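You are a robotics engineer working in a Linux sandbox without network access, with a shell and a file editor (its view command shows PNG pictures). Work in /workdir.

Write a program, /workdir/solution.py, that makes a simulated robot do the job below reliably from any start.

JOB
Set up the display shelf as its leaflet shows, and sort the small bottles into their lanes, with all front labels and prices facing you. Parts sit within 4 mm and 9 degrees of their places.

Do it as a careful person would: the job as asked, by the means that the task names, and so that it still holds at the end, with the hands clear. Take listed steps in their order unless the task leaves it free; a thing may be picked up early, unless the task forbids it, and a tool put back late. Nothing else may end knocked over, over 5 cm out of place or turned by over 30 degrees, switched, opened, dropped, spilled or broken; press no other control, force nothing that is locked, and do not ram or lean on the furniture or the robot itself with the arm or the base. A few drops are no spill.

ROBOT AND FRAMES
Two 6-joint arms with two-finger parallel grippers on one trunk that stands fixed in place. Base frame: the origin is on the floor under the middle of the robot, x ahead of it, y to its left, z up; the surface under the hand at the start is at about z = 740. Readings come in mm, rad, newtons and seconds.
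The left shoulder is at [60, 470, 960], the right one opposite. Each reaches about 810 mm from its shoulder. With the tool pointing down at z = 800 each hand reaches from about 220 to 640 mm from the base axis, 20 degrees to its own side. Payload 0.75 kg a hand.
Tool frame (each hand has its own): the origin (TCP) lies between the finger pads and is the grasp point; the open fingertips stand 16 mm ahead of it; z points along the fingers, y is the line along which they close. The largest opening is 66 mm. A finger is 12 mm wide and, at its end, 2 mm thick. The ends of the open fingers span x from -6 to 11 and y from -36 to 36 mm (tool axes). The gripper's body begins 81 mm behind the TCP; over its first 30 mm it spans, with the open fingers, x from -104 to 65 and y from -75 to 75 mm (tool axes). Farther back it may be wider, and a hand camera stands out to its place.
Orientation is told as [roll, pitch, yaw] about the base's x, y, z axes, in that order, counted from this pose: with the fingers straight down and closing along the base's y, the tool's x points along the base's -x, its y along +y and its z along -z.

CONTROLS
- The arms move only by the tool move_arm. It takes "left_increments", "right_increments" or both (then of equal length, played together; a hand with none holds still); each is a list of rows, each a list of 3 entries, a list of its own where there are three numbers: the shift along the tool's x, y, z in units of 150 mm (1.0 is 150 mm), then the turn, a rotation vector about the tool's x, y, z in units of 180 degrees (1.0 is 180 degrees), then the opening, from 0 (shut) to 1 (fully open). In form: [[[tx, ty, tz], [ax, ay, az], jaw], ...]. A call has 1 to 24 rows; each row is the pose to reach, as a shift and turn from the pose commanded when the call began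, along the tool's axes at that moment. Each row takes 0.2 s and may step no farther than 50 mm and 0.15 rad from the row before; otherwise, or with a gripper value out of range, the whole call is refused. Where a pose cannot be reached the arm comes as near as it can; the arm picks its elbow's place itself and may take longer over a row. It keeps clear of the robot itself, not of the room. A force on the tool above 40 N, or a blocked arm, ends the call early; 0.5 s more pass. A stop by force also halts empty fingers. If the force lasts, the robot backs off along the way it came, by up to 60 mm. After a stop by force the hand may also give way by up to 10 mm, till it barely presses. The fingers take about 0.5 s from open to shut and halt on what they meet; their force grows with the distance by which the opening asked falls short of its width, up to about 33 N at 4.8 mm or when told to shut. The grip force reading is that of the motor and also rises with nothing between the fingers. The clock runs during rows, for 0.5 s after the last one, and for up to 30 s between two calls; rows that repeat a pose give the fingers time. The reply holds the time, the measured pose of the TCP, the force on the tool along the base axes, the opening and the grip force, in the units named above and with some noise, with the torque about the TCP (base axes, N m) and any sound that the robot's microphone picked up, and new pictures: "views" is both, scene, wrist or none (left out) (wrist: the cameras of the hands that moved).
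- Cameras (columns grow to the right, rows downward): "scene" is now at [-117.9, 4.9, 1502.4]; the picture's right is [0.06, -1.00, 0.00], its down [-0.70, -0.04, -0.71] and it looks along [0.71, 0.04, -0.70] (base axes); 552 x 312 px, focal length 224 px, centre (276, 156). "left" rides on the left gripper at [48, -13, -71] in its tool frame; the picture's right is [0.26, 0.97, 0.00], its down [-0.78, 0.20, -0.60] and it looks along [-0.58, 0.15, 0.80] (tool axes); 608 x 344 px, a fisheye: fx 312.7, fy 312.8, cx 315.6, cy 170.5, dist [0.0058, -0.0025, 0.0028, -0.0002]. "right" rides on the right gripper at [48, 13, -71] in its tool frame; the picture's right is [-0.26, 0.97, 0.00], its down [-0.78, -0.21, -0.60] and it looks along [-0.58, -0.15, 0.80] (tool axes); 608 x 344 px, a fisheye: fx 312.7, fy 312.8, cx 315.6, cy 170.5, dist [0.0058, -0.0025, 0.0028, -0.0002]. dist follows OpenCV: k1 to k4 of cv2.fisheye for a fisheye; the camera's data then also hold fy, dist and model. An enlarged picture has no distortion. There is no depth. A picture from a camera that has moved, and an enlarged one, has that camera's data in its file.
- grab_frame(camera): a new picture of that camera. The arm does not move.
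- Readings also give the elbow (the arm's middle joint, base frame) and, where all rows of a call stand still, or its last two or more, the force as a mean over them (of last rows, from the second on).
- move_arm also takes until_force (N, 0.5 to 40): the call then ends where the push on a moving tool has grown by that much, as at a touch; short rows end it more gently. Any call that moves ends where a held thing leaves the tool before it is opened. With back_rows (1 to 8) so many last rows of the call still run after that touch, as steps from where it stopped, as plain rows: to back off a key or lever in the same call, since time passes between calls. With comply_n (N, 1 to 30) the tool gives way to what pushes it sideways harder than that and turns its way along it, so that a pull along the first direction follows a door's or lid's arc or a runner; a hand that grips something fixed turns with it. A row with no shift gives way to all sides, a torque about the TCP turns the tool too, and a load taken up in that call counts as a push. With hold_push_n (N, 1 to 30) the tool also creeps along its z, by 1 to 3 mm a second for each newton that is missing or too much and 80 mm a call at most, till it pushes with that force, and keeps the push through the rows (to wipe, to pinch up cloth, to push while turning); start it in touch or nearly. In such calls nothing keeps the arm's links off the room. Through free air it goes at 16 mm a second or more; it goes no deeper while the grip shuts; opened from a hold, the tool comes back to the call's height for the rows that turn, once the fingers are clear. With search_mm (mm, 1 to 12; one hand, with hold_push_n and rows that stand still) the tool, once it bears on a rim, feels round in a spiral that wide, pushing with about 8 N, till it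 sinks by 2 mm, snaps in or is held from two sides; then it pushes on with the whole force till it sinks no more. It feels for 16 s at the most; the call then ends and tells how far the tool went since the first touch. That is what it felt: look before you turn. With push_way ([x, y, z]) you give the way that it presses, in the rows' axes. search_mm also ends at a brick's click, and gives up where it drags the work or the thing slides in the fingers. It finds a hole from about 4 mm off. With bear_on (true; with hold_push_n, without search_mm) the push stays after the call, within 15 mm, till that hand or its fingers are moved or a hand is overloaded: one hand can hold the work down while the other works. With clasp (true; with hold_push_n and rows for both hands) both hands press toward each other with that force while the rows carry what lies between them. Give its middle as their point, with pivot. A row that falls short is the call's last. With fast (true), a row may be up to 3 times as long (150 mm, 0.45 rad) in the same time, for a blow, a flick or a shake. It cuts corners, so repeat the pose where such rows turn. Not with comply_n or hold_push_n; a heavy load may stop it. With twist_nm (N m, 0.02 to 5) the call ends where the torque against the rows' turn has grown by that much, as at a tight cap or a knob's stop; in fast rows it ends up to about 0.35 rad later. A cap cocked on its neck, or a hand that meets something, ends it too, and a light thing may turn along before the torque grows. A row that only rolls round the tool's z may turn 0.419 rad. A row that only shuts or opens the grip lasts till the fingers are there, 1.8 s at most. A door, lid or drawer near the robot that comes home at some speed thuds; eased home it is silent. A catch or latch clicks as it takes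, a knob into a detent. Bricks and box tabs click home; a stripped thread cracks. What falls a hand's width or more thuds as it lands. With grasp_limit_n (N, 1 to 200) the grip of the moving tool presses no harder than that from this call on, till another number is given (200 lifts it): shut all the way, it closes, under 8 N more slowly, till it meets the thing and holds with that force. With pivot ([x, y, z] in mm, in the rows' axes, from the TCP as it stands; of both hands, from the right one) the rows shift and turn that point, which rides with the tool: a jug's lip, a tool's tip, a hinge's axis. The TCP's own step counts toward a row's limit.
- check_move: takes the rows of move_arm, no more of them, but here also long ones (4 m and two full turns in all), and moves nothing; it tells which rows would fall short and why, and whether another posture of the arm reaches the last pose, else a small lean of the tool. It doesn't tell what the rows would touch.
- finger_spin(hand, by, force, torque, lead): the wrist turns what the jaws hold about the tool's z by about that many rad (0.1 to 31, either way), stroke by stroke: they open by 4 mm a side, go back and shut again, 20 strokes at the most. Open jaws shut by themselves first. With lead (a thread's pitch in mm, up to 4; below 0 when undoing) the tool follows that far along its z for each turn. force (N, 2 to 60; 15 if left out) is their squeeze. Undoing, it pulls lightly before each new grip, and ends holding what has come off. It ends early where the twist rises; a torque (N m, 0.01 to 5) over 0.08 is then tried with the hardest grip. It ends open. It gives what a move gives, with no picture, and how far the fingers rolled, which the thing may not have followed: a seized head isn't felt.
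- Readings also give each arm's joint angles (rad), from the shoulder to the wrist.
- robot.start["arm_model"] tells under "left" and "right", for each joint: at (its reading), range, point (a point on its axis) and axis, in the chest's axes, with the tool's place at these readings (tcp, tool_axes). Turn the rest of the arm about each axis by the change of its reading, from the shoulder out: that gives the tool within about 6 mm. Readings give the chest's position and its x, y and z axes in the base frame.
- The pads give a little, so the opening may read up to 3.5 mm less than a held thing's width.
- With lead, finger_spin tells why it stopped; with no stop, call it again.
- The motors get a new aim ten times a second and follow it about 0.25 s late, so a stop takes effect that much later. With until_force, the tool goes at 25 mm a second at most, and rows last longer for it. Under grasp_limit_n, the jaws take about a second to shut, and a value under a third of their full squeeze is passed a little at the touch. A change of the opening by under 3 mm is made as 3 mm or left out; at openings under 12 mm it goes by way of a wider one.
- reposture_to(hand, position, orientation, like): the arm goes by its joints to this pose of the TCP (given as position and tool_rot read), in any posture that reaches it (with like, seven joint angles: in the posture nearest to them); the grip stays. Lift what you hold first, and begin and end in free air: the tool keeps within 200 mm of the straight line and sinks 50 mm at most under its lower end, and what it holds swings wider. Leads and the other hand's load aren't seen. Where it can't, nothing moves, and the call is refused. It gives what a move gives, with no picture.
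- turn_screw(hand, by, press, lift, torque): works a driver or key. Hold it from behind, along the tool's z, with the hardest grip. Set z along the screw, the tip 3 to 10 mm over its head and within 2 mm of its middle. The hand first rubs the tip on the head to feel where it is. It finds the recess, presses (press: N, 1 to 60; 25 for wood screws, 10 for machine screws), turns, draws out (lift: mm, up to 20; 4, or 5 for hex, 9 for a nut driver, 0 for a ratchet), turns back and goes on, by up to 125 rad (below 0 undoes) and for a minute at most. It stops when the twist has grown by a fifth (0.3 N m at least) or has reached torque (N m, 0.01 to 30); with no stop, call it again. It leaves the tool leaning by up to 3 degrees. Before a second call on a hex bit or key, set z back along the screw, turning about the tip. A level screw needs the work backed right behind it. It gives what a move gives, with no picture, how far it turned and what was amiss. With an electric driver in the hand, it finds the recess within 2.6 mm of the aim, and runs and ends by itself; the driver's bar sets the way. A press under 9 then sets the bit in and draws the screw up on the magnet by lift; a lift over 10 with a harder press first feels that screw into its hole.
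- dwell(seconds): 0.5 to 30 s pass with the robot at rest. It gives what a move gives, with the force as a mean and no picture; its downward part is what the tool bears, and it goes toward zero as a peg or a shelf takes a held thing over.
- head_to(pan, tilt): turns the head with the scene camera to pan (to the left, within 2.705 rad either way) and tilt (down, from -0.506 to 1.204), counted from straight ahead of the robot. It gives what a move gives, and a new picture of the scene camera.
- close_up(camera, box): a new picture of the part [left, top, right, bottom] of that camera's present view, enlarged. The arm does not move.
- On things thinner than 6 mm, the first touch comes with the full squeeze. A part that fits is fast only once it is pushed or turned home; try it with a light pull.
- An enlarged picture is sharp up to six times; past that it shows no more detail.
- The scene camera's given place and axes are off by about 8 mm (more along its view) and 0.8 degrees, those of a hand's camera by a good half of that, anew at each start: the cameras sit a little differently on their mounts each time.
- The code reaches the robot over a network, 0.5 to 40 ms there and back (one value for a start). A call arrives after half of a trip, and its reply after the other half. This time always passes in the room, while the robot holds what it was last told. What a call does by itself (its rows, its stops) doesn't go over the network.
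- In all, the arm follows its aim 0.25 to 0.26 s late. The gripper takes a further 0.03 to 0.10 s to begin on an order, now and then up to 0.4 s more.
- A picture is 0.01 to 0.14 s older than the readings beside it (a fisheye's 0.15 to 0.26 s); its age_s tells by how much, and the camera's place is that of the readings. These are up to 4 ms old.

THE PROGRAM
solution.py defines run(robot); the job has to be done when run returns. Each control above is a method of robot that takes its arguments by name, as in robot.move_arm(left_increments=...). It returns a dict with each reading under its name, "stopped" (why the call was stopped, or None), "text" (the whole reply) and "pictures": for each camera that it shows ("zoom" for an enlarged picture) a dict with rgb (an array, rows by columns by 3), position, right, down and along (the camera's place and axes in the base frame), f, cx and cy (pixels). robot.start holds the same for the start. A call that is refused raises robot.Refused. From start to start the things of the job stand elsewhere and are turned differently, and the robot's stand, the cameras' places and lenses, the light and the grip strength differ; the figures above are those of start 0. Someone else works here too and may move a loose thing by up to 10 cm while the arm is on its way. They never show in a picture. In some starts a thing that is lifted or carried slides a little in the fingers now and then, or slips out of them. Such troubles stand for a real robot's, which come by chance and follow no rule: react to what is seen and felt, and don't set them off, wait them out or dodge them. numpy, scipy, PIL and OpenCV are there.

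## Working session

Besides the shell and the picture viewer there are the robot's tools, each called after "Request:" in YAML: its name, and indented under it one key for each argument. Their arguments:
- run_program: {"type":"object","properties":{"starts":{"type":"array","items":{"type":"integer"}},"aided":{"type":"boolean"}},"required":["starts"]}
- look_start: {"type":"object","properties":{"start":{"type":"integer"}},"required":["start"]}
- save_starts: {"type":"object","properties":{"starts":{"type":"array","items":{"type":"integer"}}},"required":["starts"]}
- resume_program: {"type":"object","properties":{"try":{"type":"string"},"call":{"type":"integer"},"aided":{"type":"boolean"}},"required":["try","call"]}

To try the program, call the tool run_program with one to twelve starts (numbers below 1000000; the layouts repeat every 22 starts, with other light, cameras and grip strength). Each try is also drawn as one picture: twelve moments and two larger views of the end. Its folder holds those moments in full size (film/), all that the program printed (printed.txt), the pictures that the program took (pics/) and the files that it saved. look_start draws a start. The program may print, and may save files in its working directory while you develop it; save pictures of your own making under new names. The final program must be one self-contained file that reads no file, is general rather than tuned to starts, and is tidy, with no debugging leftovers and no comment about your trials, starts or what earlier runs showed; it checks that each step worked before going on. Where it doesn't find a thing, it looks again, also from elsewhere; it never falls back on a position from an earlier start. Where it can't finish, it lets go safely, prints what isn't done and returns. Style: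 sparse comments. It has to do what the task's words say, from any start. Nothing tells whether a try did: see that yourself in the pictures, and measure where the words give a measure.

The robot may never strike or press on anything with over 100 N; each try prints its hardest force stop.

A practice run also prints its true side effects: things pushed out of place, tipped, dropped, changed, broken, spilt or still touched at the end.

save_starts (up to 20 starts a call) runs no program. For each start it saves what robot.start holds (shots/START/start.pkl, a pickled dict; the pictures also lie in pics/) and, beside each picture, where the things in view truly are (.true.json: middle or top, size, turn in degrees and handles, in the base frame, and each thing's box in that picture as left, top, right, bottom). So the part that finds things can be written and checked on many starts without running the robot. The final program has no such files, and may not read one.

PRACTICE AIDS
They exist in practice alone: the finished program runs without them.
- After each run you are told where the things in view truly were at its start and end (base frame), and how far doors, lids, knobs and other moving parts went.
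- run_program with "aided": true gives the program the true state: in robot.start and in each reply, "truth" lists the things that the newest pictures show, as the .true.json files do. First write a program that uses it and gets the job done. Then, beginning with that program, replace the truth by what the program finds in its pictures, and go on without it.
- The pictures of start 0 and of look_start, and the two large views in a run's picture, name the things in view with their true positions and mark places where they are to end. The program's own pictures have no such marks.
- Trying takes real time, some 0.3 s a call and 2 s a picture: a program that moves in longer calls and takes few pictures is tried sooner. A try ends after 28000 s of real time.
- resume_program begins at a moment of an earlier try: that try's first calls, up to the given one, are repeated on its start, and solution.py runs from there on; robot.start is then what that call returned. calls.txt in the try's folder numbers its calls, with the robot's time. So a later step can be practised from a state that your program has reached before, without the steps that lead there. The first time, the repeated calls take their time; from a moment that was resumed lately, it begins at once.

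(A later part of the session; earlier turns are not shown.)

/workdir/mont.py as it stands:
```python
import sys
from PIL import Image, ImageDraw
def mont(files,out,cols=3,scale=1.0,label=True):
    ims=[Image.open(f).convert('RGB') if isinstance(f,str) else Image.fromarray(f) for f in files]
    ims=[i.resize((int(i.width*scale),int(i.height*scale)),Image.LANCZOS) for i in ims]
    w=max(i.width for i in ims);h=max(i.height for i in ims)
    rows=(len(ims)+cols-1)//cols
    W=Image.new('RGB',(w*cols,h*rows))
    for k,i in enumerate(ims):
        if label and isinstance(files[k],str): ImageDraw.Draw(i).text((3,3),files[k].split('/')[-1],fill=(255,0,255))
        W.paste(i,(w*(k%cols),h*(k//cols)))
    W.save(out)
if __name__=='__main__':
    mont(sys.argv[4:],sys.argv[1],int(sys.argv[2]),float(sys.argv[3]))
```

```bash
cd /workdir && cat src/c_vision.py src/d_kin.py dev/lib.py dev/base0.py
```

```text
# ---------------------------------------------------------------- fitting models to pictures

def log_colour(rgb):
    return np.log(rgb + np.float32(14))


class Shot:
    """An enlarged picture, and the frame of the camera that took it."""

    def __init__(self, picture, camera):
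        self.rgb = np.asarray(picture["rgb"], np.float32)
        self.f, self.centre = picture["f"], np.array([picture["cx"], picture["cy"]]) - 0.5
        self.size = np.array(self.rgb.shape[1::-1])
        self.camera = camera

    def pixels(self, points):
        return points[..., :2] / np.maximum(points[..., 2:], 1.0) * self.f + self.centre

    def inside(self, pixels, margin=3):
        return ((pixels > margin) & (pixels < self.size - 1 - margin)).all(-1)

    def colours(self, pixels, image=None):
        grid = np.ascontiguousarray(pixels.reshape(len(pixels), -1, 2), np.float32)
        found = cv2.remap(self.rgb if image is None else image, grid, None, cv2.INTER_LINEAR,
                          borderMode=cv2.BORDER_REPLICATE)
        return found.reshape(*pixels.shape[:-1], -1)

    def cast(self, pixels, bodies):
        """What the models show at these pixels: depth, colour (nan if unknown) and the body's index."""
        eye = self.camera.T
        rays = np.c_[(pixels - self.centre) / self.f, np.ones(len(pixels))]
        fall = rays @ eye[2, :3]
        depth = np.where(fall < -0.1, (TABLE_Z - 3 - eye[2, 3]) / np.minimum(fall, -0.1), 1e5)
        colour = np.where(fall[:, None] < -0.1, np.array(WOOD, float), np.nan)
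        owner = np.full(len(pixels), -1)
        u, v = pixels.T
        for index, (shape, T) in enumerate(bodies):
            seen = inv(eye) @ T
            boxes = apply(seen, shape.boxes)
            flat = self.pixels(boxes)
            low, high = flat.min(1), flat.max(1)
            near = boxes[..., 2].min(1) < 1
            low[near], high[near] = -1e5, 1e5
            shown = np.flatnonzero((boxes[..., 2].max(1) > 1) & (high > 0).all(1) & (low < self.size).all(1))
            origin = inv(seen)[:3, 3]
            for k in shown:
                at = np.flatnonzero((u > low[k, 0]) & (u < high[k, 0]) & (v > low[k, 1]) & (v < high[k, 1]))
                if not len(at):
                    continue
                normals, offsets, paint = shape.solids[k]
                slope = rays[at] @ (seen[:3, :3] @ normals.T) + 1e-12
                reach = (offsets - normals @ origin) / slope
                entries = np.where(slope < 0, reach, -1e9)
                entry = entries.max(1)
                hit = (entry < np.where(slope > 0, reach, 1e9).min(1)) & (entry > 0) & (entry < depth[at])
                at = at[hit]
                depth[at], owner[at] = entry[hit], index
                colour[at] = np.nan if paint is None else paint
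                if shape.patches:
                    spots = origin + rays[at] @ seen[:3, :3] * depth[at, None]
                    for corner, far_corner, ink in shape.patches:
                        colour[at[((spots > corner) & (spots < far_corner)).all(1)]] = ink
                rise = (normals @ T[2, :3])[entries[hit].argmax(1)]
                colour[at] *= (0.64 + np.maximum(0.36 * rise, 0.2 * rise))[:, None]
        return depth, colour, owner


class Outline:
    """Points on the visible edges of some bodies, with the change of colour expected across each."""

    def __init__(self, shot, targets, bodies, gap=5.0, most=900):
        self.shot, self.bodies, parts = shot, bodies, []
        for index, (shape, T) in enumerate(targets):
            seen = inv(shot.camera.T) @ T
            ends, faces = apply(seen, shape.edges[:, :2]), shape.edges[:, 2:] @ seen[:3, :3].T
            facing = (faces * ends.mean(1, keepdims=True)).sum(2) < 0
            crease = (faces[:, 0] * faces[:, 1]).sum(1) < 0.6
            ends = ends[((facing[:, 0] != facing[:, 1]) | (crease & facing[:, 0])) & (ends[..., 2].max(1) > 15)]
            length = np.minimum(norm(np.diff(shot.pixels(ends), axis=1)[:, 0], axis=1), 900)
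            count = np.where(length > 2 * gap, 2 * (length / 2 / gap) ** 0.7, length / gap)
            count = np.diff(np.floor(np.r_[0, np.cumsum(count)])).astype(int)
            edge = np.repeat(np.arange(len(ends)), count)
            share = (np.arange(len(edge)) - (np.cumsum(count) - count)[edge] + 0.7) / (count[edge] + 0.4)
            along = ends[edge, 1] - ends[edge, 0]
            parts.append(np.c_[ends[edge, 0] + along * share[:, None], unit(along), np.full(len(edge), index)])
        rows = np.vstack(parts)
        rows = rows[(rows[:, 2] > 15) & shot.inside(shot.pixels(rows[:, :3]))]
        rows = rows[np.random.default_rng(0).permutation(len(rows))[:3 * most]]
        self.points, self.target = rows[:, :3], rows[:, 6].astype(int)
        self.pixels = shot.pixels(self.points)
        self.normals = unit(shot.pixels(self.points + rows[:, 3:6]) - self.pixels) @ [[0, 1], [-1, 0]]
        self.change, nearest = self.expected(0.8, slice(None))
        depth = self.points[:, 2]
        keep = np.flatnonzero((norm(self.change, axis=1) > 0.22) & (nearest > depth - 5 - 6 * depth / shot.f))[:most]
        for field in ("points", "target", "pixels", "normals", "change"):
            setattr(self, field, getattr(self, field)[keep])

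    def expected(self, width, some):
        side = self.normals[some] * width
        depth, colour, _ = self.shot.cast(np.vstack([self.pixels[some] + side, self.pixels[some] - side]), self.bodies)
        tone = log_colour(colour).reshape(2, -1, 3)
        return np.nan_to_num(tone[0] - tone[1]), depth.reshape(2, -1).min(0)

    def motion(self, twists):
        """The points' shifts in the camera's axes for each direction of the state."""
        own = twists[self.target]
        return own[:, :3] + np.cross(own[:, 3:], self.points[:, :, None], axis=1)

    def across(self, motion):
        """The same, as pixels across the edges."""
        rays = self.points[:, :2] / self.points[:, 2:]
        flat = (motion[:, :2] - rays[:, :, None] * motion[:, 2:]) * (self.shot.f / self.points[:, 2, None, None])
        return (flat * self.normals[:, :, None]).sum(1)

    def search(self, motion):
        """Coarse-to-fine random search of the prior; gives some good, distinct states."""
        rng, some = np.random.default_rng(1), slice(0, 260)
        across = self.across(motion)
        power = across.T @ across / len(across)
        width = np.clip(np.sqrt(np.trace(power)) / 2.5, 1.5, 20)
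        states = rng.normal(size=(2500 if width > 3 else 600, len(power))) * 1.2
        states[0] = 0
        tone = log_colour(self.shot.rgb)
        points, motion = self.points[some].astype(np.float32), motion[some].astype(np.float32)
        while True:
            image = cv2.GaussianBlur(tone, (0, 0), width * 0.5)
            change = self.expected(width, some)[0] if width > 1.5 else self.change[some]
            gauge = (change / (norm(change, axis=1, keepdims=True) ** 2 + 0.1)).astype(np.float32)
            side = self.normals[some] * width
            scatter = np.linalg.cholesky(inv(2 * np.eye(len(power)) + power / (0.6 * width) ** 2))
            for scale in (1.0, 0.6, 0.6):
                shifts = (states.astype(np.float32) @ motion.reshape(-1, len(power)).T).reshape(len(states), -1, 3)
                pixels = self.shot.pixels(points + shifts)
                step = self.shot.colours(pixels + side, image) - self.shot.colours(pixels - side, image)
                match = np.tanh(2 * np.einsum("knc,nc->kn", step, gauge)).sum(1)
                score = match / max((norm(change, axis=1) > 0.2).sum(), 30) - 0.003 * (states ** 2).sum(1)
                best = distinct(states[np.argsort(-score)[:200]], power, 0.5 * width, 24)
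                parents = best[(len(best) * rng.random(500) ** 2).astype(int)]
                states = np.vstack([best, parents + scale * rng.normal(size=parents.shape) @ scatter.T])
            if width <= 1.5:
                return distinct(best, power, 1.5, 4)
            width = max(width / 2, 1.5)

    def measure(self, pixels, reach):
        """The offset across each edge, from these pixels to the picture's edge, and how clear that is."""
        steps = np.arange(-reach - 2, reach + 2.01, 0.5)
        strip = self.shot.colours(pixels[:, None] + self.normals[:, None] * steps[:, None], self.shot.smooth)
        gauge = unit(self.change) / (strip.mean(1) + 14)
        line = (strip * gauge[:, None]).sum(2)
        slope = line[:, 4:] - line[:, :-4]
        left, mid, right = slope[:, :-2], slope[:, 1:-1], slope[:, 2:]
        clarity = np.clip((mid - 0.025) / (0.22 * np.minimum(norm(self.change, axis=1), 1.5)[:, None]), 0, None)
        merit = np.where((mid >= left) & (mid > right), clarity / (1 + clarity), 0)
        merit *= np.exp(-0.5 * (steps[3:-3] / reach) ** 2)
        at = np.arange(len(pixels)), merit.argmax(1)
        fine = 0.25 * (right[at] - left[at]) / np.maximum(2 * mid[at] - left[at] - right[at], 1e-6)
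        weight = np.minimum(clarity[at], 1) * (merit[at] > 0.15) * self.shot.inside(pixels)
        return steps[3:-3][at[1]] + np.clip(fine, -0.25, 0.25), weight

    def refine(self, motion, state, prior, slack, reaches):
        """Robust least squares from a state; gives it, its information and each point's agreement."""
        across = self.across(motion)
        noise = np.hypot(0.35, slack[self.target] * self.shot.f / self.points[:, 2])
        worth = np.minimum(40 / np.bincount(self.target)[self.target], 0.35) / noise ** 2
        for reach in reaches:
            offset, weight = self.measure(self.shot.pixels(self.points + motion @ state), reach)
            aim = offset + across @ state
            for tolerance in (reach, reach / 2, reach / 4):
                agree = weight / (1 + ((aim - across @ state) / np.maximum(tolerance, 2 * noise)) ** 2) ** 2
                weighted = across.T * agree * worth
                information = np.eye(len(state)) + weighted @ across
                state = np.linalg.solve(information, weighted @ aim + prior)
        return state, information, weight * np.exp(-0.5 * ((aim - across @ state) / (0.6 + 1.5 * noise)) ** 2)


def distinct(states, power, apart, most):
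    spots = states @ np.linalg.cholesky(power + 1e-9 * np.eye(len(power)))
    free, chosen = np.ones(len(states), bool), []
    while free.any() and len(chosen) < most:
        chosen.append(free.argmax())
        free &= norm(spots - spots[chosen[-1]], axis=1) > apart
    return states[chosen]


def fit(shot, things, bodies, least=0.4, keep=True):
    """Fits things to a picture and, if that share of their edges agrees, takes it into the estimate.

    bodies() lists all that may show. Gives the share that agrees, or None if too little is in view.
    """
    belief, camera = shot.camera.belief, shot.camera
    shot.smooth = cv2.GaussianBlur(shot.rgb, (0, 0), 0.7)
    scale = np.array([1, 1, 1, 200, 200, 200])[:, None]
    rows = np.array([adjoint(inv(camera.T)) @ (thing.jacobian() - camera.jacobian()) for thing in things])
    basis = belief.basis(np.vstack(rows * scale))
    twists, slack = rows @ basis, np.array([thing.shape.slack for thing in things])
    before = [frame.local for frame in belief.frames]
    total, share = np.zeros(basis.shape[1]), None
    for lap in range(3):
        outline = Outline(shot, [(thing.shape, thing.T) for thing in things], bodies())
        if len(outline.points) < 14 or not len(total):
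            share = None
            break
        motion = outline.motion(twists)
        starts = [0 * total] + ([] if lap else list(outline.search(motion)))
        tries = [outline.refine(motion, start, -total, slack, (3, 2) if lap else (4, 2.5)) for start in starts]
        step, information, agree = max(tries, key=lambda t: t[2].mean() - 0.003 * ((t[0] + total) ** 2).sum())
        belief.shift(basis @ step)
        total, share = total + step, agree.mean()
        if lap and np.abs(outline.across(motion) @ step).mean() < 0.5:
            break
    if keep and share is not None and share >= least:
        belief.cov -= basis @ (np.eye(len(total)) - inv(information)) @ basis.T
    else:
        for frame, local in zip(belief.frames, before):
            frame.local = local
    return share


# ---------------------------------------------------------------- arm kinematics

DOWN = about("y", np.pi)
UPPER_ARM, FOREARM, TOOL, ELBOW_CRANK = 305.9, 300.0, 199.7, 0.1958


class Chain:
    """One arm: base turn, shoulder, elbow and a spherical wrist."""

    def __init__(self, model, chest):
        self.sense = model["axis"][0][2]
        self.shoulder = np.add(model["point"][1], np.round(chest))
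        self.limits = np.delete(model["range"], 2, axis=0)

    def forward(self, q):
        """The tool's pose, and each joint's point and axis."""
        base = pose(*self.shoulder) @ about("z", self.sense * q[0])
        elbow = base @ about("y", q[1] + ELBOW_CRANK) @ pose(z=UPPER_ARM) @ about("y", q[2] - ELBOW_CRANK)
        wrist = elbow @ pose(z=FOREARM) @ about("z", self.sense * q[3])
        tool = wrist @ about("y", q[4]) @ about("z", self.sense * q[5]) @ pose(z=TOOL)
        points = np.array([T[:3, 3] for T in (base, base, elbow, wrist, wrist, wrist)])
        axes = np.array([self.sense * base[:3, 2], base[:3, 1], base[:3, 1],
                         self.sense * elbow[:3, 2], wrist[:3, 1], self.sense * tool[:3, 2]])
        return tool, points, axes

    def inverse(self, tools):
        """Joint angles for a stack of poses, elbow up and wrist bent down, and the wrist's distances."""
        x, y, z = (tools[:, :3, 3] - TOOL * tools[:, :3, 2] - self.shoulder).T
        out, heading = np.hypot(x, y), np.arctan2(y, x)
        reach = np.hypot(out, z)
        bend = np.arccos(np.clip((reach ** 2 - UPPER_ARM ** 2 - FOREARM ** 2) / (2 * UPPER_ARM * FOREARM), -1, 1))
        upper = np.arctan2(out, z) - np.arctan2(FOREARM * np.sin(bend), UPPER_ARM + FOREARM * np.cos(bend))
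        forearm = Rotation.from_euler("ZY", np.c_[heading, upper + bend]).as_matrix()
        M = forearm.transpose(0, 2, 1) @ tools[:, :3, :3]
        return np.c_[self.sense * heading, upper - ELBOW_CRANK, bend + ELBOW_CRANK,
                     self.sense * np.arctan2(M[:, 1, 2], M[:, 0, 2]), np.arccos(np.clip(M[:, 2, 2], -1, 1)),
                     self.sense * np.arctan2(M[:, 2, 1], -M[:, 2, 0])], reach

    def weights(self, q, load):
        """Gravity's torque on each joint (N m), from the arm itself and from a load (kg) at the tool."""
        tool, points, axes = self.forward(q)
        masses = [(2, (points[1] + points[2]) / 2, 1.0), (3, (points[2] + points[3]) / 2, 1.0),
                  (4, points[3], 0.4), (5, apply(tool, (0, 0, -120)), 0.7), (6, apply(tool, (-80, 0, -120)), 0.1)]

        def torque(joints, place, mass):
            return (np.cross(place - points, (0, 0, -0.00981 * mass)) * axes).sum(1) * (np.arange(6) < joints)

        return sum(torque(*mass) for mass in masses), torque(6, tool[:3, 3], load)

import sys, glob, pickle, types, time
sys.path.insert(0,'/workdir')
for _f in sorted(glob.glob('/workdir/src/[a-y]_*.py')): exec(compile(open(_f).read(),_f,'exec'))
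from mont import mont
np.set_printoptions(suppress=True,precision=2,linewidth=170)
def reading(r,h):
    T=pose(*r[h+'_position']);T[:3,:3]=Rotation.from_euler('xyz',r[h+'_tool_rot']).as_matrix()@np.diag([-1.,1,-1]);return T
def campose(c):
    T=pose(*c['position']);T[:3,:3]=Rotation.from_matrix(np.array([c['right'],c['down'],c['along']]).T).as_matrix();return T
def six(T): return np.r_[T[:3,3],turn_of(T)/DEG]
def overlay(shot,things,bodies,s=1):
    shot.smooth=cv2.GaussianBlur(shot.rgb,(0,0),.7)
    im=cv2.resize(shot.rgb.astype(np.uint8),None,fx=s,fy=s,interpolation=cv2.INTER_CUBIC)
    o=Outline(shot,[(t.shape,t.T) for t in things],bodies,most=2000)
    if len(o.pixels):
        off,w=o.measure(o.pixels,3)
        for p,a,b in zip((o.pixels+.5)*s-.5,off,w):
            cv2.circle(im,(int(round(p[0])),int(round(p[1]))),1,(0,255,0) if b>.3 and abs(a)<1 else (255,255,0) if b>.3 else (255,0,255),-1)
    return im
import numpy as np, pickle, time, os
from scipy.spatial.transform import Rotation as Rot
R0=np.diag([-1.,1,-1])
def rpy(r,p,y): return Rot.from_euler('xyz',[r,p,y],degrees=True).as_matrix()@R0
class Rig:
    def __init__(s,robot):
        s.r=robot; s.last=robot.start; s.log=[('start',{},robot.start)]
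        s.cmd={h:s.read(h) for h in('left','right')}
        s.jaw={'left':1.,'right':1.}
    def read(s,h):
        return np.array(s.last[h+'_position']),Rot.from_euler('xyz',s.last[h+'_tool_rot']).as_matrix()@R0
    def call(s,name,**k):
        t=time.time()
        r=getattr(s.r,name)(**k)
        if 'left_position' in r: s.last=r
        s.log.append((name,dict(k,cmd=dict(s.cmd),wall=time.time()-t),r)); return r
    def go(s,h,p,R,jaw=None,step=30,hold=0,**k):
        p=np.array(p,float)
        if jaw is not None: s.jaw[h]=jaw
        p0,Rc=s.cmd[h]
        d=Rc.T@(p-p0); w=Rot.from_matrix(Rc.T@R).as_rotvec()
        n=int(max(1,np.ceil(max(np.linalg.norm(d)/step,np.linalg.norm(w)/.14))))
        n=min(n,24-hold)
        rows=[[list(d*i/n/150),list(w*i/n/np.pi),s.jaw[h]] for i in list(range(1,n+1))+[n]*hold]
        s.cmd[h]=(p,R)
        r=s.call('move_arm',**{h+'_increments':rows},**k)
        a,B=s.read(h)
        print(len(s.log)-1,h,p.round(1),'err',(a-p).round(1),Rot.from_matrix(B@R.T).as_rotvec(degrees=True).round(2),r['stopped'],r[h+'_force'],r[h+'_grip_width'],r['time'])
        return r
    def zoom(s,c,b): return s.call('close_up',camera=c,box=[int(x) for x in b])['pictures']['zoom']
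    def save(s): pickle.dump(s.log,open('log.pkl','wb'))
```

View /workdir/start0/pics/000_scene.png

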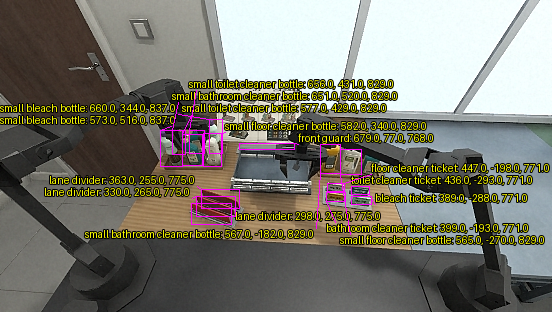

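```bash
cd /workdir && cat solution.py && cat dev/t1.py dev/t3.py dev/t4.py dev/calib.py && ls runs/006_start3 runs/006_start3/pics | head -90
```

```text
import numpy as np, pickle, time, os
from scipy.spatial.transform import Rotation as Rot
R0=np.diag([-1.,1,-1])
def rpy(r,p,y): return Rot.from_euler('xyz',[r,p,y],degrees=True).as_matrix()@R0
class Rig:
    def __init__(s,robot):
        s.r=robot; s.last=robot.start; s.log=[('start',{},robot.start)]
        s.cmd={h:s.read(h) for h in('left','right')}
        s.jaw={'left':1.,'right':1.}
    def read(s,h):
        return np.array(s.last[h+'_position']),Rot.from_euler('xyz',s.last[h+'_tool_rot']).as_matrix()@R0
    def call(s,name,**k):
        t=time.time()
        r=getattr(s.r,name)(**k)
        if 'left_position' in r: s.last=r
        s.log.append((name,dict(k,cmd=dict(s.cmd),wall=time.time()-t),r)); return r
    def go(s,h,p,R,jaw=None,step=30,hold=0,**k):
        p=np.array(p,float)
        if jaw is not None: s.jaw[h]=jaw
        p0,Rc=s.cmd[h]
        d=Rc.T@(p-p0); w=Rot.from_matrix(Rc.T@R).as_rotvec()
        n=int(max(1,np.ceil(max(np.linalg.norm(d)/step,np.linalg.norm(w)/.14))))
        n=min(n,24-hold)
        rows=[[list(d*i/n/150),list(w*i/n/np.pi),s.jaw[h]] for i in list(range(1,n+1))+[n]*hold]
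        s.cmd[h]=(p,R)
        r=s.call('move_arm',**{h+'_increments':rows},**k)
        a,B=s.read(h)
        print(len(s.log)-1,h,p.round(1),'err',(a-p).round(1),Rot.from_matrix(B@R.T).as_rotvec(degrees=True).round(2),r['stopped'],r[h+'_force'],r[h+'_grip_width'],r['time'])
        return r
    def zoom(s,c,b): return s.call('close_up',camera=c,box=[int(x) for x in b])['pictures']['zoom']
    def save(s): pickle.dump(s.log,open('log.pkl','wb'))
def run(robot):
    g=Rig(robot); rng=np.random.default_rng(0)
    gd=[t for t in robot.start['truth'] if t['name']=='front guard'][0]['centre']
    c=np.array([gd[0]-160,gd[1]-28,760])
    try:
        for h,s in(('left',1),('right',-1)):
            p,_=g.read(h); g.go(h,[p[0]-30,p[1],1080],R0); g.go(h,[250,s*560,1080],R0)
        cam=robot.start['pictures']['scene']
        def sz(p,half):
            d=np.array(p)-cam['position']; u,v=cam['cx']+cam['f']*(d@cam['right'])/(d@cam['along']),cam['cy']+cam['f']*(d@cam['down'])/(d@cam['along'])
            half=half*cam['f']/(d@cam['along']); g.zoom('scene',[u-half,v-half*.55,u+half,v+half*.55])
        sz(c,680); sz(c+[30,0,0],220)
        for t in robot.start['truth'][1:2]+robot.start['truth'][4:5]: sz(t['centre'],170)
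        sz(c+[90,370,70],260); sz(c+[90,-340,70],260); sz(c+[330,0,100],300)
        for h,s in(('left',1),('right',-1)):
            g.go(h,[330,c[1]+s*150,1080],R0)
            n=0; prev=None
            while n<26:
                yaw=rng.uniform(-120,120); tilt=rng.uniform(0,50); az=rng.uniform(-np.pi,np.pi)
                R=Rot.from_rotvec(np.array([np.cos(az),np.sin(az),0])*tilt,degrees=True).as_matrix()@rpy(0,0,yaw)
                look=R@np.array([-.45,s*.15,.88])
                if look[2]>-.55: continue
                p=c+[rng.uniform(-50,0),rng.uniform(-60,60),0]-look*rng.uniform(70,260)
                w=p-200*R[:,2]
                if np.linalg.norm(w-[60,s*470,960])>585 or p[2]<850 or p[0]<270 or p[0]>c[0]+110 or w[2]<1000: continue
                pts=p+np.array([[0,0,0],[-113,0,-110],[64,0,-80],[0,78,-80],[0,-78,-80]])@R.T
                if ((abs(pts[:,1]-c[1])>170)&(pts[:,2]<975)).any() or pts[:,0].max()>c[0]+200: continue
                n+=1
                g.go(h,p,R,hold=2); g.zoom(h,[90,100,540,180])
            g.go(h,[330,c[1]+s*100,1050],R0); g.go(h,[250,s*560,1080],R0)
    finally: g.save()
    print(' '*3000)
from lib import *
d=types.SimpleNamespace(**D)
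S=int(sys.argv[1]); log=pickle.load(open(f'/workdir/runs/006_start{S}/log.pkl','rb'))
st=log[0][2]; gd=[t for t in st['truth'] if t['name']=='front guard'][0]
B=Belief(); cam=Frame(B,campose(st['pictures']['scene']),spread(6,6,10,.6,.6,.6))
shelf=Frame(B,pose(gd['centre'][0]-225,gd['centre'][1]-28,740),spread(20,20,.01,.01,.01,4),shape=shelf_shape(d))
tr=st['truth']
def tp(t,z=None): return pose(*t['centre'][:2],t['foot_top_z'][0] if z is None else z,(0,0,(t['yaw']+90)*DEG))
tk=dict(tr[4],centre=np.mean([t['centre'] for t in tr[4:8]],0))
sg=spread(.5,.5,.01,.01,.01,.4)
stands=[Frame(B,tp(tr[1],740),sg,shape=stand_shape(d,d.sx,d.sy,80,[(-d.dp,0),(0,0),(d.dp,0)])),Frame(B,tp(tr[3],740),sg,shape=stand_shape(d,d.gx,d.gy,161,[(0,0)])),
 Frame(B,tp(tk,740),sg,shape=stand_shape(d,d.tx,d.ty,32,[(a*d.tpx,b*d.tpy) for a in(-1,1) for b in (-1,1)]))]
cols=[RED]*3+[GLASS,(20,120,130),(225,150,20),(150,220,165),(232,222,210)]
parts=[Frame(B,tp(t),spread(.5,.5,.2,.1,1,.4),shape=plate_shape(t['size'][0],t['size'][2],(2,2,20,8) if i<3 else (1,1,1,1),cols[i])) for i,t in enumerate(tr[:8])]
allf=[shelf]+stands+parts
bodies=lambda:[(f.shape,f.T) for f in allf]
shots=[Shot(log[i][2]['pictures']['zoom'],cam) for i in range(5,12)]
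t=time.time()
print(fit(shots[0],parts+stands,bodies),fit(shots[1],[shelf],bodies),fit(shots[1],[stands[1],parts[3]],bodies),fit(shots[2],[stands[0]]+parts[:3],bodies),fit(shots[3],[stands[2]]+parts[4:],bodies),time.time()-t)
print(six(shelf.T),six(inv(campose(st['pictures']['scene']))@cam.T))
mont([overlay(s,allf,bodies(),1.6) for s in shots[:4]],'/workdir/m.png',2)
ims=[];out=[]
for i,(n,k,r) in enumerate(log):
    if n=='close_up' and k['camera']!='scene':
        h=k['camera'];p=r['pictures']['zoom'];B2=Belief()
        H=Frame(B2,reading(log[i-1][2],h),spread(5,5,5,2.2,2.2,2.2),shape=Shape(*finger_lofts(d,66)))
        C=Frame(B2,inv(H.T)@campose(p),spread(3,3,3,.4,.4,.4),parent=H)
        sh=Frame(B2,shelf.T,spread(0,0,0,0,0,0),shape=shelf.shape)
        b=lambda:[(f.shape,f.T) for f in allf+[H]]
        s=Shot(p,C);t=time.time();a=fit(s,[H],lambda:[(H.shape,H.T)]);q=fit(s,[sh],b)
        E=H.T[:3,3]-reading(log[i-1][2],h)[:3,3],turn_of(H.T@inv(reading(log[i-1][2],h)))/DEG
        if len(sys.argv)>2: print(i,h,a and round(a,2),q and round(q,2),E[0].round(1),E[1].round(1),six(inv(inv(reading(log[i-1][2],h))@campose(p))@C.local).round(1),round(time.time()-t,1))
        out.append((i,h,q,C.T,C.local))
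        if len(ims)<6 and i%8==1: ims.append(overlay(s,[sh,H],b()))
pickle.dump((shelf.T,cam.T,[f.T for f in stands+parts],out),open(f'/workdir/dev/loc{S}.pkl','wb'))
print(np.array([o[2] or 0 for o in out]))
mont(ims,'/workdir/m1.png',3)
from lib import *
from scipy.optimize import least_squares
data={}
for S in(3,8,1):
    log=pickle.load(open(f'/workdir/runs/006_start{S}/log.pkl','rb'));sT,cT,Ts,out=pickle.load(open(f'loc{S}.pkl','rb'));st=log[0][2]
    for h in('left','right'):
        ch=Chain(st['arm_model'][h],st['chest position'])
        o=[x for x in out if x[1]==h and x[2] and x[2]>.72 and (S!=1 or x[0]<92)]
        Q=np.array([np.delete(log[x[0]-1][2][h+'_joint angles'],2) for x in o]);Rd=np.array([reading(log[x[0]-1][2],h) for x in o])
        Q2=ch.inverse(Rd)[0]; ok=abs(Q-Q2).max(1)<.02; o=[x for x,k in zip(o,ok) if k];Q,Q2,Rd=Q[ok],Q2[ok],Rd[ok]
        prev=np.array([np.delete([l for l in log[:x[0]-1] if 'left_position' in l[2]][-1][2][h+'_joint angles'],2) for x in o])
        cm=[]
        for x in o:
            p,R=log[x[0]-1][1]['cmd'][h];T=pose(*p);T[:3,:3]=R;cm.append(T)
        M0=o[0][4];M=M0@twist(np.median([six(inv(M0)@x[4]) for x in o],0)*[1,1,1,DEG,DEG,DEG])
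        data[S,h]=dict(model=st['arm_model'][h],Q=Q,Q2=Q2,Rd=Rd,C=np.array([x[3] for x in o]),M=M,prev=prev,cmd=np.array(cm),idx=[x[0] for x in o],given=np.array([campose(log[x[0]][2]['pictures']['zoom']) for x in o]))
        print(S,h,len(o),'ik-read',((Q-Q2).mean(0)*1000).round(1),((Q-Q2).std(0)*1000).round(1),'mount sd',np.std([six(inv(M0)@x[4]) for x in o],0))
pickle.dump(data,open('arm.pkl','wb'))
from lib import *
from scipy.optimize import least_squares
data=pickle.load(open('arm.pkl','rb'))
for key,a in data.items():
    ch=Chain(a['model'],[0,0,960]);Q=a['Q2'];tau=np.array([ch.weights(q,0)[0] for q in Q])
    print(key)
    for mode in range(4):
        def res(x,raw=False):
            r=np.array([six(inv(twist(x[18:24]*(mode>1))@ch.forward(q+x[:6]+(mode>0)*x[6:12]*t+(mode>2)*x[24:30]*np.sign(q-p))[0])@C@inv(twist(x[12:18])@a['M'])) for q,t,C,p in zip(Q,tau,a['C'],a['prev'])])
            if raw: return r
            return np.r_[(r*[1,1,1,4,4,4]).ravel()*3,x[:6]/.05,x[6:12]/.02,x[12:18]/spread(3,3,3,1,1,1),x[18:24]/spread(5,5,5,.3,.3,.3),x[24:]/.02]
        x=least_squares(res,np.zeros(30),loss='soft_l1',x_scale='jac').x
        print('  ',mode,res(x,True).std(0),*([] if mode in(0,2) else ['off',(x[:6]/DEG).round(1),'flex',(x[6:12]/DEG).round(2),'m',(x[12:15]).round(1),(x[15:18]/DEG).round(1)]),*(['b',x[18:21].round(1),'play',x[24:]/DEG] if mode==3 else []))
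from lib import *
def calibrate(B,items,par,names,iters=6,sig=2.,reach=(5,4,3,2,2,2,2,2,2,2,2,2),sigs={}):
    """items: (shot, things, bodies). things have .build(d)"""
    P0=np.diag(B.cov).copy()+1e-10; n=len(P0); tot=np.zeros(n+len(names)); prec=np.r_[1/P0,[1/sigs.get(k,sig)**2 for k in names]]
    fr=[f for f in B.frames if hasattr(f,'build')]
    for it in range(iters+1):
        cache={}
        for f in fr:
            if f.build not in cache:
                s=f.build(types.SimpleNamespace(**par)); J=np.zeros((len(s.edges),2,3,len(names)))
                if it<iters:
                  for j,k in enumerate(names):
                    e=f.build(types.SimpleNamespace(**dict(par,**{k:par[k]+1e-3}))).edges
                    if e.shape==s.edges.shape: J[...,j]=(e[:,:2]-s.edges[:,:2])/1e-3
                cache[f.build]=s,J
            f.shape,f.J=cache[f.build]
        if it==iters: break
        A=np.diag(prec);b=-prec*tot;R=[]
        for shot,things,bodies in items:
            rgb=shot.rgb; shot.rgb=rgb.astype(np.float32); shot.smooth=cv2.GaussianBlur(shot.rgb,(0,0),.7)
            o=Outline(shot,[(t.shape,t.T) for t in things],bodies(),most=1500)
            if len(o.points)>10:
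                C=shot.camera
                rows=np.array([adjoint(inv(C.T))@(t.jacobian()-C.jacobian()) for t in things]); cols=np.flatnonzero(np.abs(rows).sum((0,1))>1e-9)
                M=np.zeros((len(o.points),3,len(names)))
                for k,t in enumerate(things):
                    m=o.target==k; S=inv(C.T)@t.T; p=apply(inv(S),o.points[m]).astype(np.float32); a=t.shape.edges[:,0].astype(np.float32);d=t.shape.edges[:,1].astype(np.float32)-a
                    s=np.clip(((p[:,None]-a)*d).sum(2)/((d*d).sum(1)+1e-9),0,1); e=norm(a+s[...,None]*d-p[:,None],axis=2).argmin(1); s=s[np.arange(len(e)),e][:,None,None]
                    M[m]=S[:3,:3]@(t.J[e,0]*(1-s)+t.J[e,1]*s)
                H=np.c_[o.across(o.motion(rows[:,:,cols])),o.across(M)]; cols=np.r_[cols,n+np.arange(len(names))]
                off,w=o.measure(o.pixels,reach[it]); R.append(np.abs(off[w>.3])); w=w/(1+(off/(reach[it]/2))**2)**2*.5
                A[np.ix_(cols,cols)]+=H.T*w@H; b[cols]+=H.T*w@off
            shot.rgb=rgb; shot.smooth=None
        x=np.linalg.solve(A,b); tot+=x; B.shift(x[:n])
        for j,k in enumerate(names): par[k]+=x[n+j]
    sd=np.sqrt(np.diag(inv(A)))[n:]
    print('median',np.median(np.concatenate(R)).round(3))
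    print(', '.join(f'{k}={par[k]:.2f}'+(f'({s:.1f})' if s>.15 else '') for k,s in zip(names,sd)))
def small(s): s.rgb=s.rgb.astype(np.uint8); s.smooth=None; return s
runs/006_start3:
calls.txt
film
film.png
log.pkl
pics
printed.txt
solution.py

runs/006_start3/pics:
000_left.json
000_left.png
000_right.json
000_right.png
000_scene.json
000_scene.png
006_zoom.json
006_zoom.png
007_zoom.json
007_zoom.png
008_zoom.json
008_zoom.png
009_zoom.json
009_zoom.png
010_zoom.json
010_zoom.png
011_zoom.json
011_zoom.png
012_zoom.json
012_zoom.png
016_zoom.json
016_zoom.png
018_zoom.json
018_zoom.png
020_zoom.json
020_zoom.png
023_zoom.json
023_zoom.png
025_zoom.json
025_zoom.png
028_zoom.json
028_zoom.png
030_zoom.json
030_zoom.png
033_zoom.json
033_zoom.png
035_zoom.json
035_zoom.png
038_zoom.json
038_zoom.png
040_zoom.json
040_zoom.png
043_zoom.json
043_zoom.png
045_zoom.json
045_zoom.png
048_zoom.json
048_zoom.png
050_zoom.json
050_zoom.png
053_zoom.json
053_zoom.png
055_zoom.json
055_zoom.png
057_zoom.json
057_zoom.png
060_zoom.json
060_zoom.png
062_zoom.json
062_zoom.png
064_zoom.json
064_zoom.png
067_zoom.json
067_zoom.png
069_zoom.json
069_zoom.png
072_zoom.json
072_zoom.png
074_zoom.json
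074_zoom.png
077_zoom.json
077_zoom.png
084_zoom.json
084_zoom.png
086_zoom.json
086_zoom.png
088_zoom.json
088_zoom.png
091_zoom.json
091_zoom.png
```

```bash
cd /workdir && rm -f m*.png && python3 mont.py m.png 2 1.5 runs/006_start3/pics/006_zoom.png runs/006_start3/pics/007_zoom.png runs/006_start3/pics/010_zoom.png runs/006_start3/pics/011_zoom.png runs/006_start3/pics/009_zoom.png runs/006_start3/pics/012_zoom.png && head -30 all.txt
```

```text
== 0 [400.4, 311.0, 1018.6] [0.005, 0.012, 0.0] [349.9, -36.8, 957.6] [-0.016, 0.009, 0.005] [-0.3, -0.1, 959.9] [1.0, 0.0004, 0.0] [0.056, 0.777] [-117.9    4.9 1502.4] 224.2 312.7
   lane divider             [298, 275, 775] [160, 4, 55] -107.0 0 748.0
   lane divider             [330, 265, 775] [160, 4, 55] -107.0 0 748.0
   lane divider             [363, 255, 775] [160, 4, 55] -107.0 0 748.0
   front guard              [679, 77, 768] [322, 4, 40] -88.0 0 748.0
   toilet cleaner ticket    [436, -293, 771] [64, 4, 46] -96.0 0 748.0
   bathroom cleaner ticket  [399, -193, 771] [64, 4, 46] -96.0 0 748.0
   bleach ticket            [389, -288, 771] [64, 4, 46] -96.0 0 748.0
   floor cleaner ticket     [447, -198, 771] [64, 4, 46] -96.0 0 748.0
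   small bleach bottle      [573, 516, 837] [47, 47, 186] 53.0 0 744.0
   small toilet cleaner bot [577, 429, 829] [62, 40, 170] -79.0 0 744.0
   small floor cleaner bott [582, 340, 829] [65, 41, 171] 85.0 0 744.0
   small bathroom cleaner b [651, 520, 829] [60, 38, 170] -101.0 0 744.0
   small toilet cleaner bot [656, 431, 829] [62, 40, 170] 108.0 0 744.0
   small bleach bottle      [660, 344, 837] [47, 47, 186] -157.0 0 744.0
   small bathroom cleaner b [567, -182, 829] [60, 38, 170] 95.0 0 744.0
   small floor cleaner bott [565, -270, 829] [65, 41, 171] -101.0 0 744.0
== 1 [433.3, 358.6, 1052.2] [0.003, 0.013, 0.0] [345.4, -70.2, 1028.1] [-0.014, 0.01, 0.003] [-0.0, -0.1, 960.0] [1.0, 0.0004, 0.0] [-0.028, 0.967] [-129.3   -2.3 1486.5] 201.9 312.7
   lane divider             [266, 258, 775] [160, 4, 55] -91.0 0 748.0
   lane divider             [300, 258, 775] [160, 4, 55] -91.0 0 748.0
   lane divider             [334, 257, 775] [160, 4, 55] -91.0 0 748.0
   front guard              [644, 61, 768] [322, 4, 40] -94.0 0 748.0
   toilet cleaner ticket    [410, -286, 771] [64, 4, 46] -104.0 0 748.0
   bathroom cleaner ticket  [386, -181, 771] [64, 4, 46] -104.0 0 748.0
   bleach ticket            [363, -274, 771] [64, 4, 46] -104.0 0 748.0
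   floor cleaner ticket     [433, -192, 771] [64, 4, 46] -104.0 0 748.0
   small bleach bottle      [524, 525, 837] [47, 47, 186] 49.0 0 744.0
   small toilet cleaner bot [523, 438, 829] [62, 40, 170] -83.0 0 744.0
   small floor cleaner bott [523, 349, 829] [65, 41, 171] 81.0 0 744.0
   small bathroom cleaner b [602, 524, 829] [60, 38, 170] -105.0 0 744.0
```

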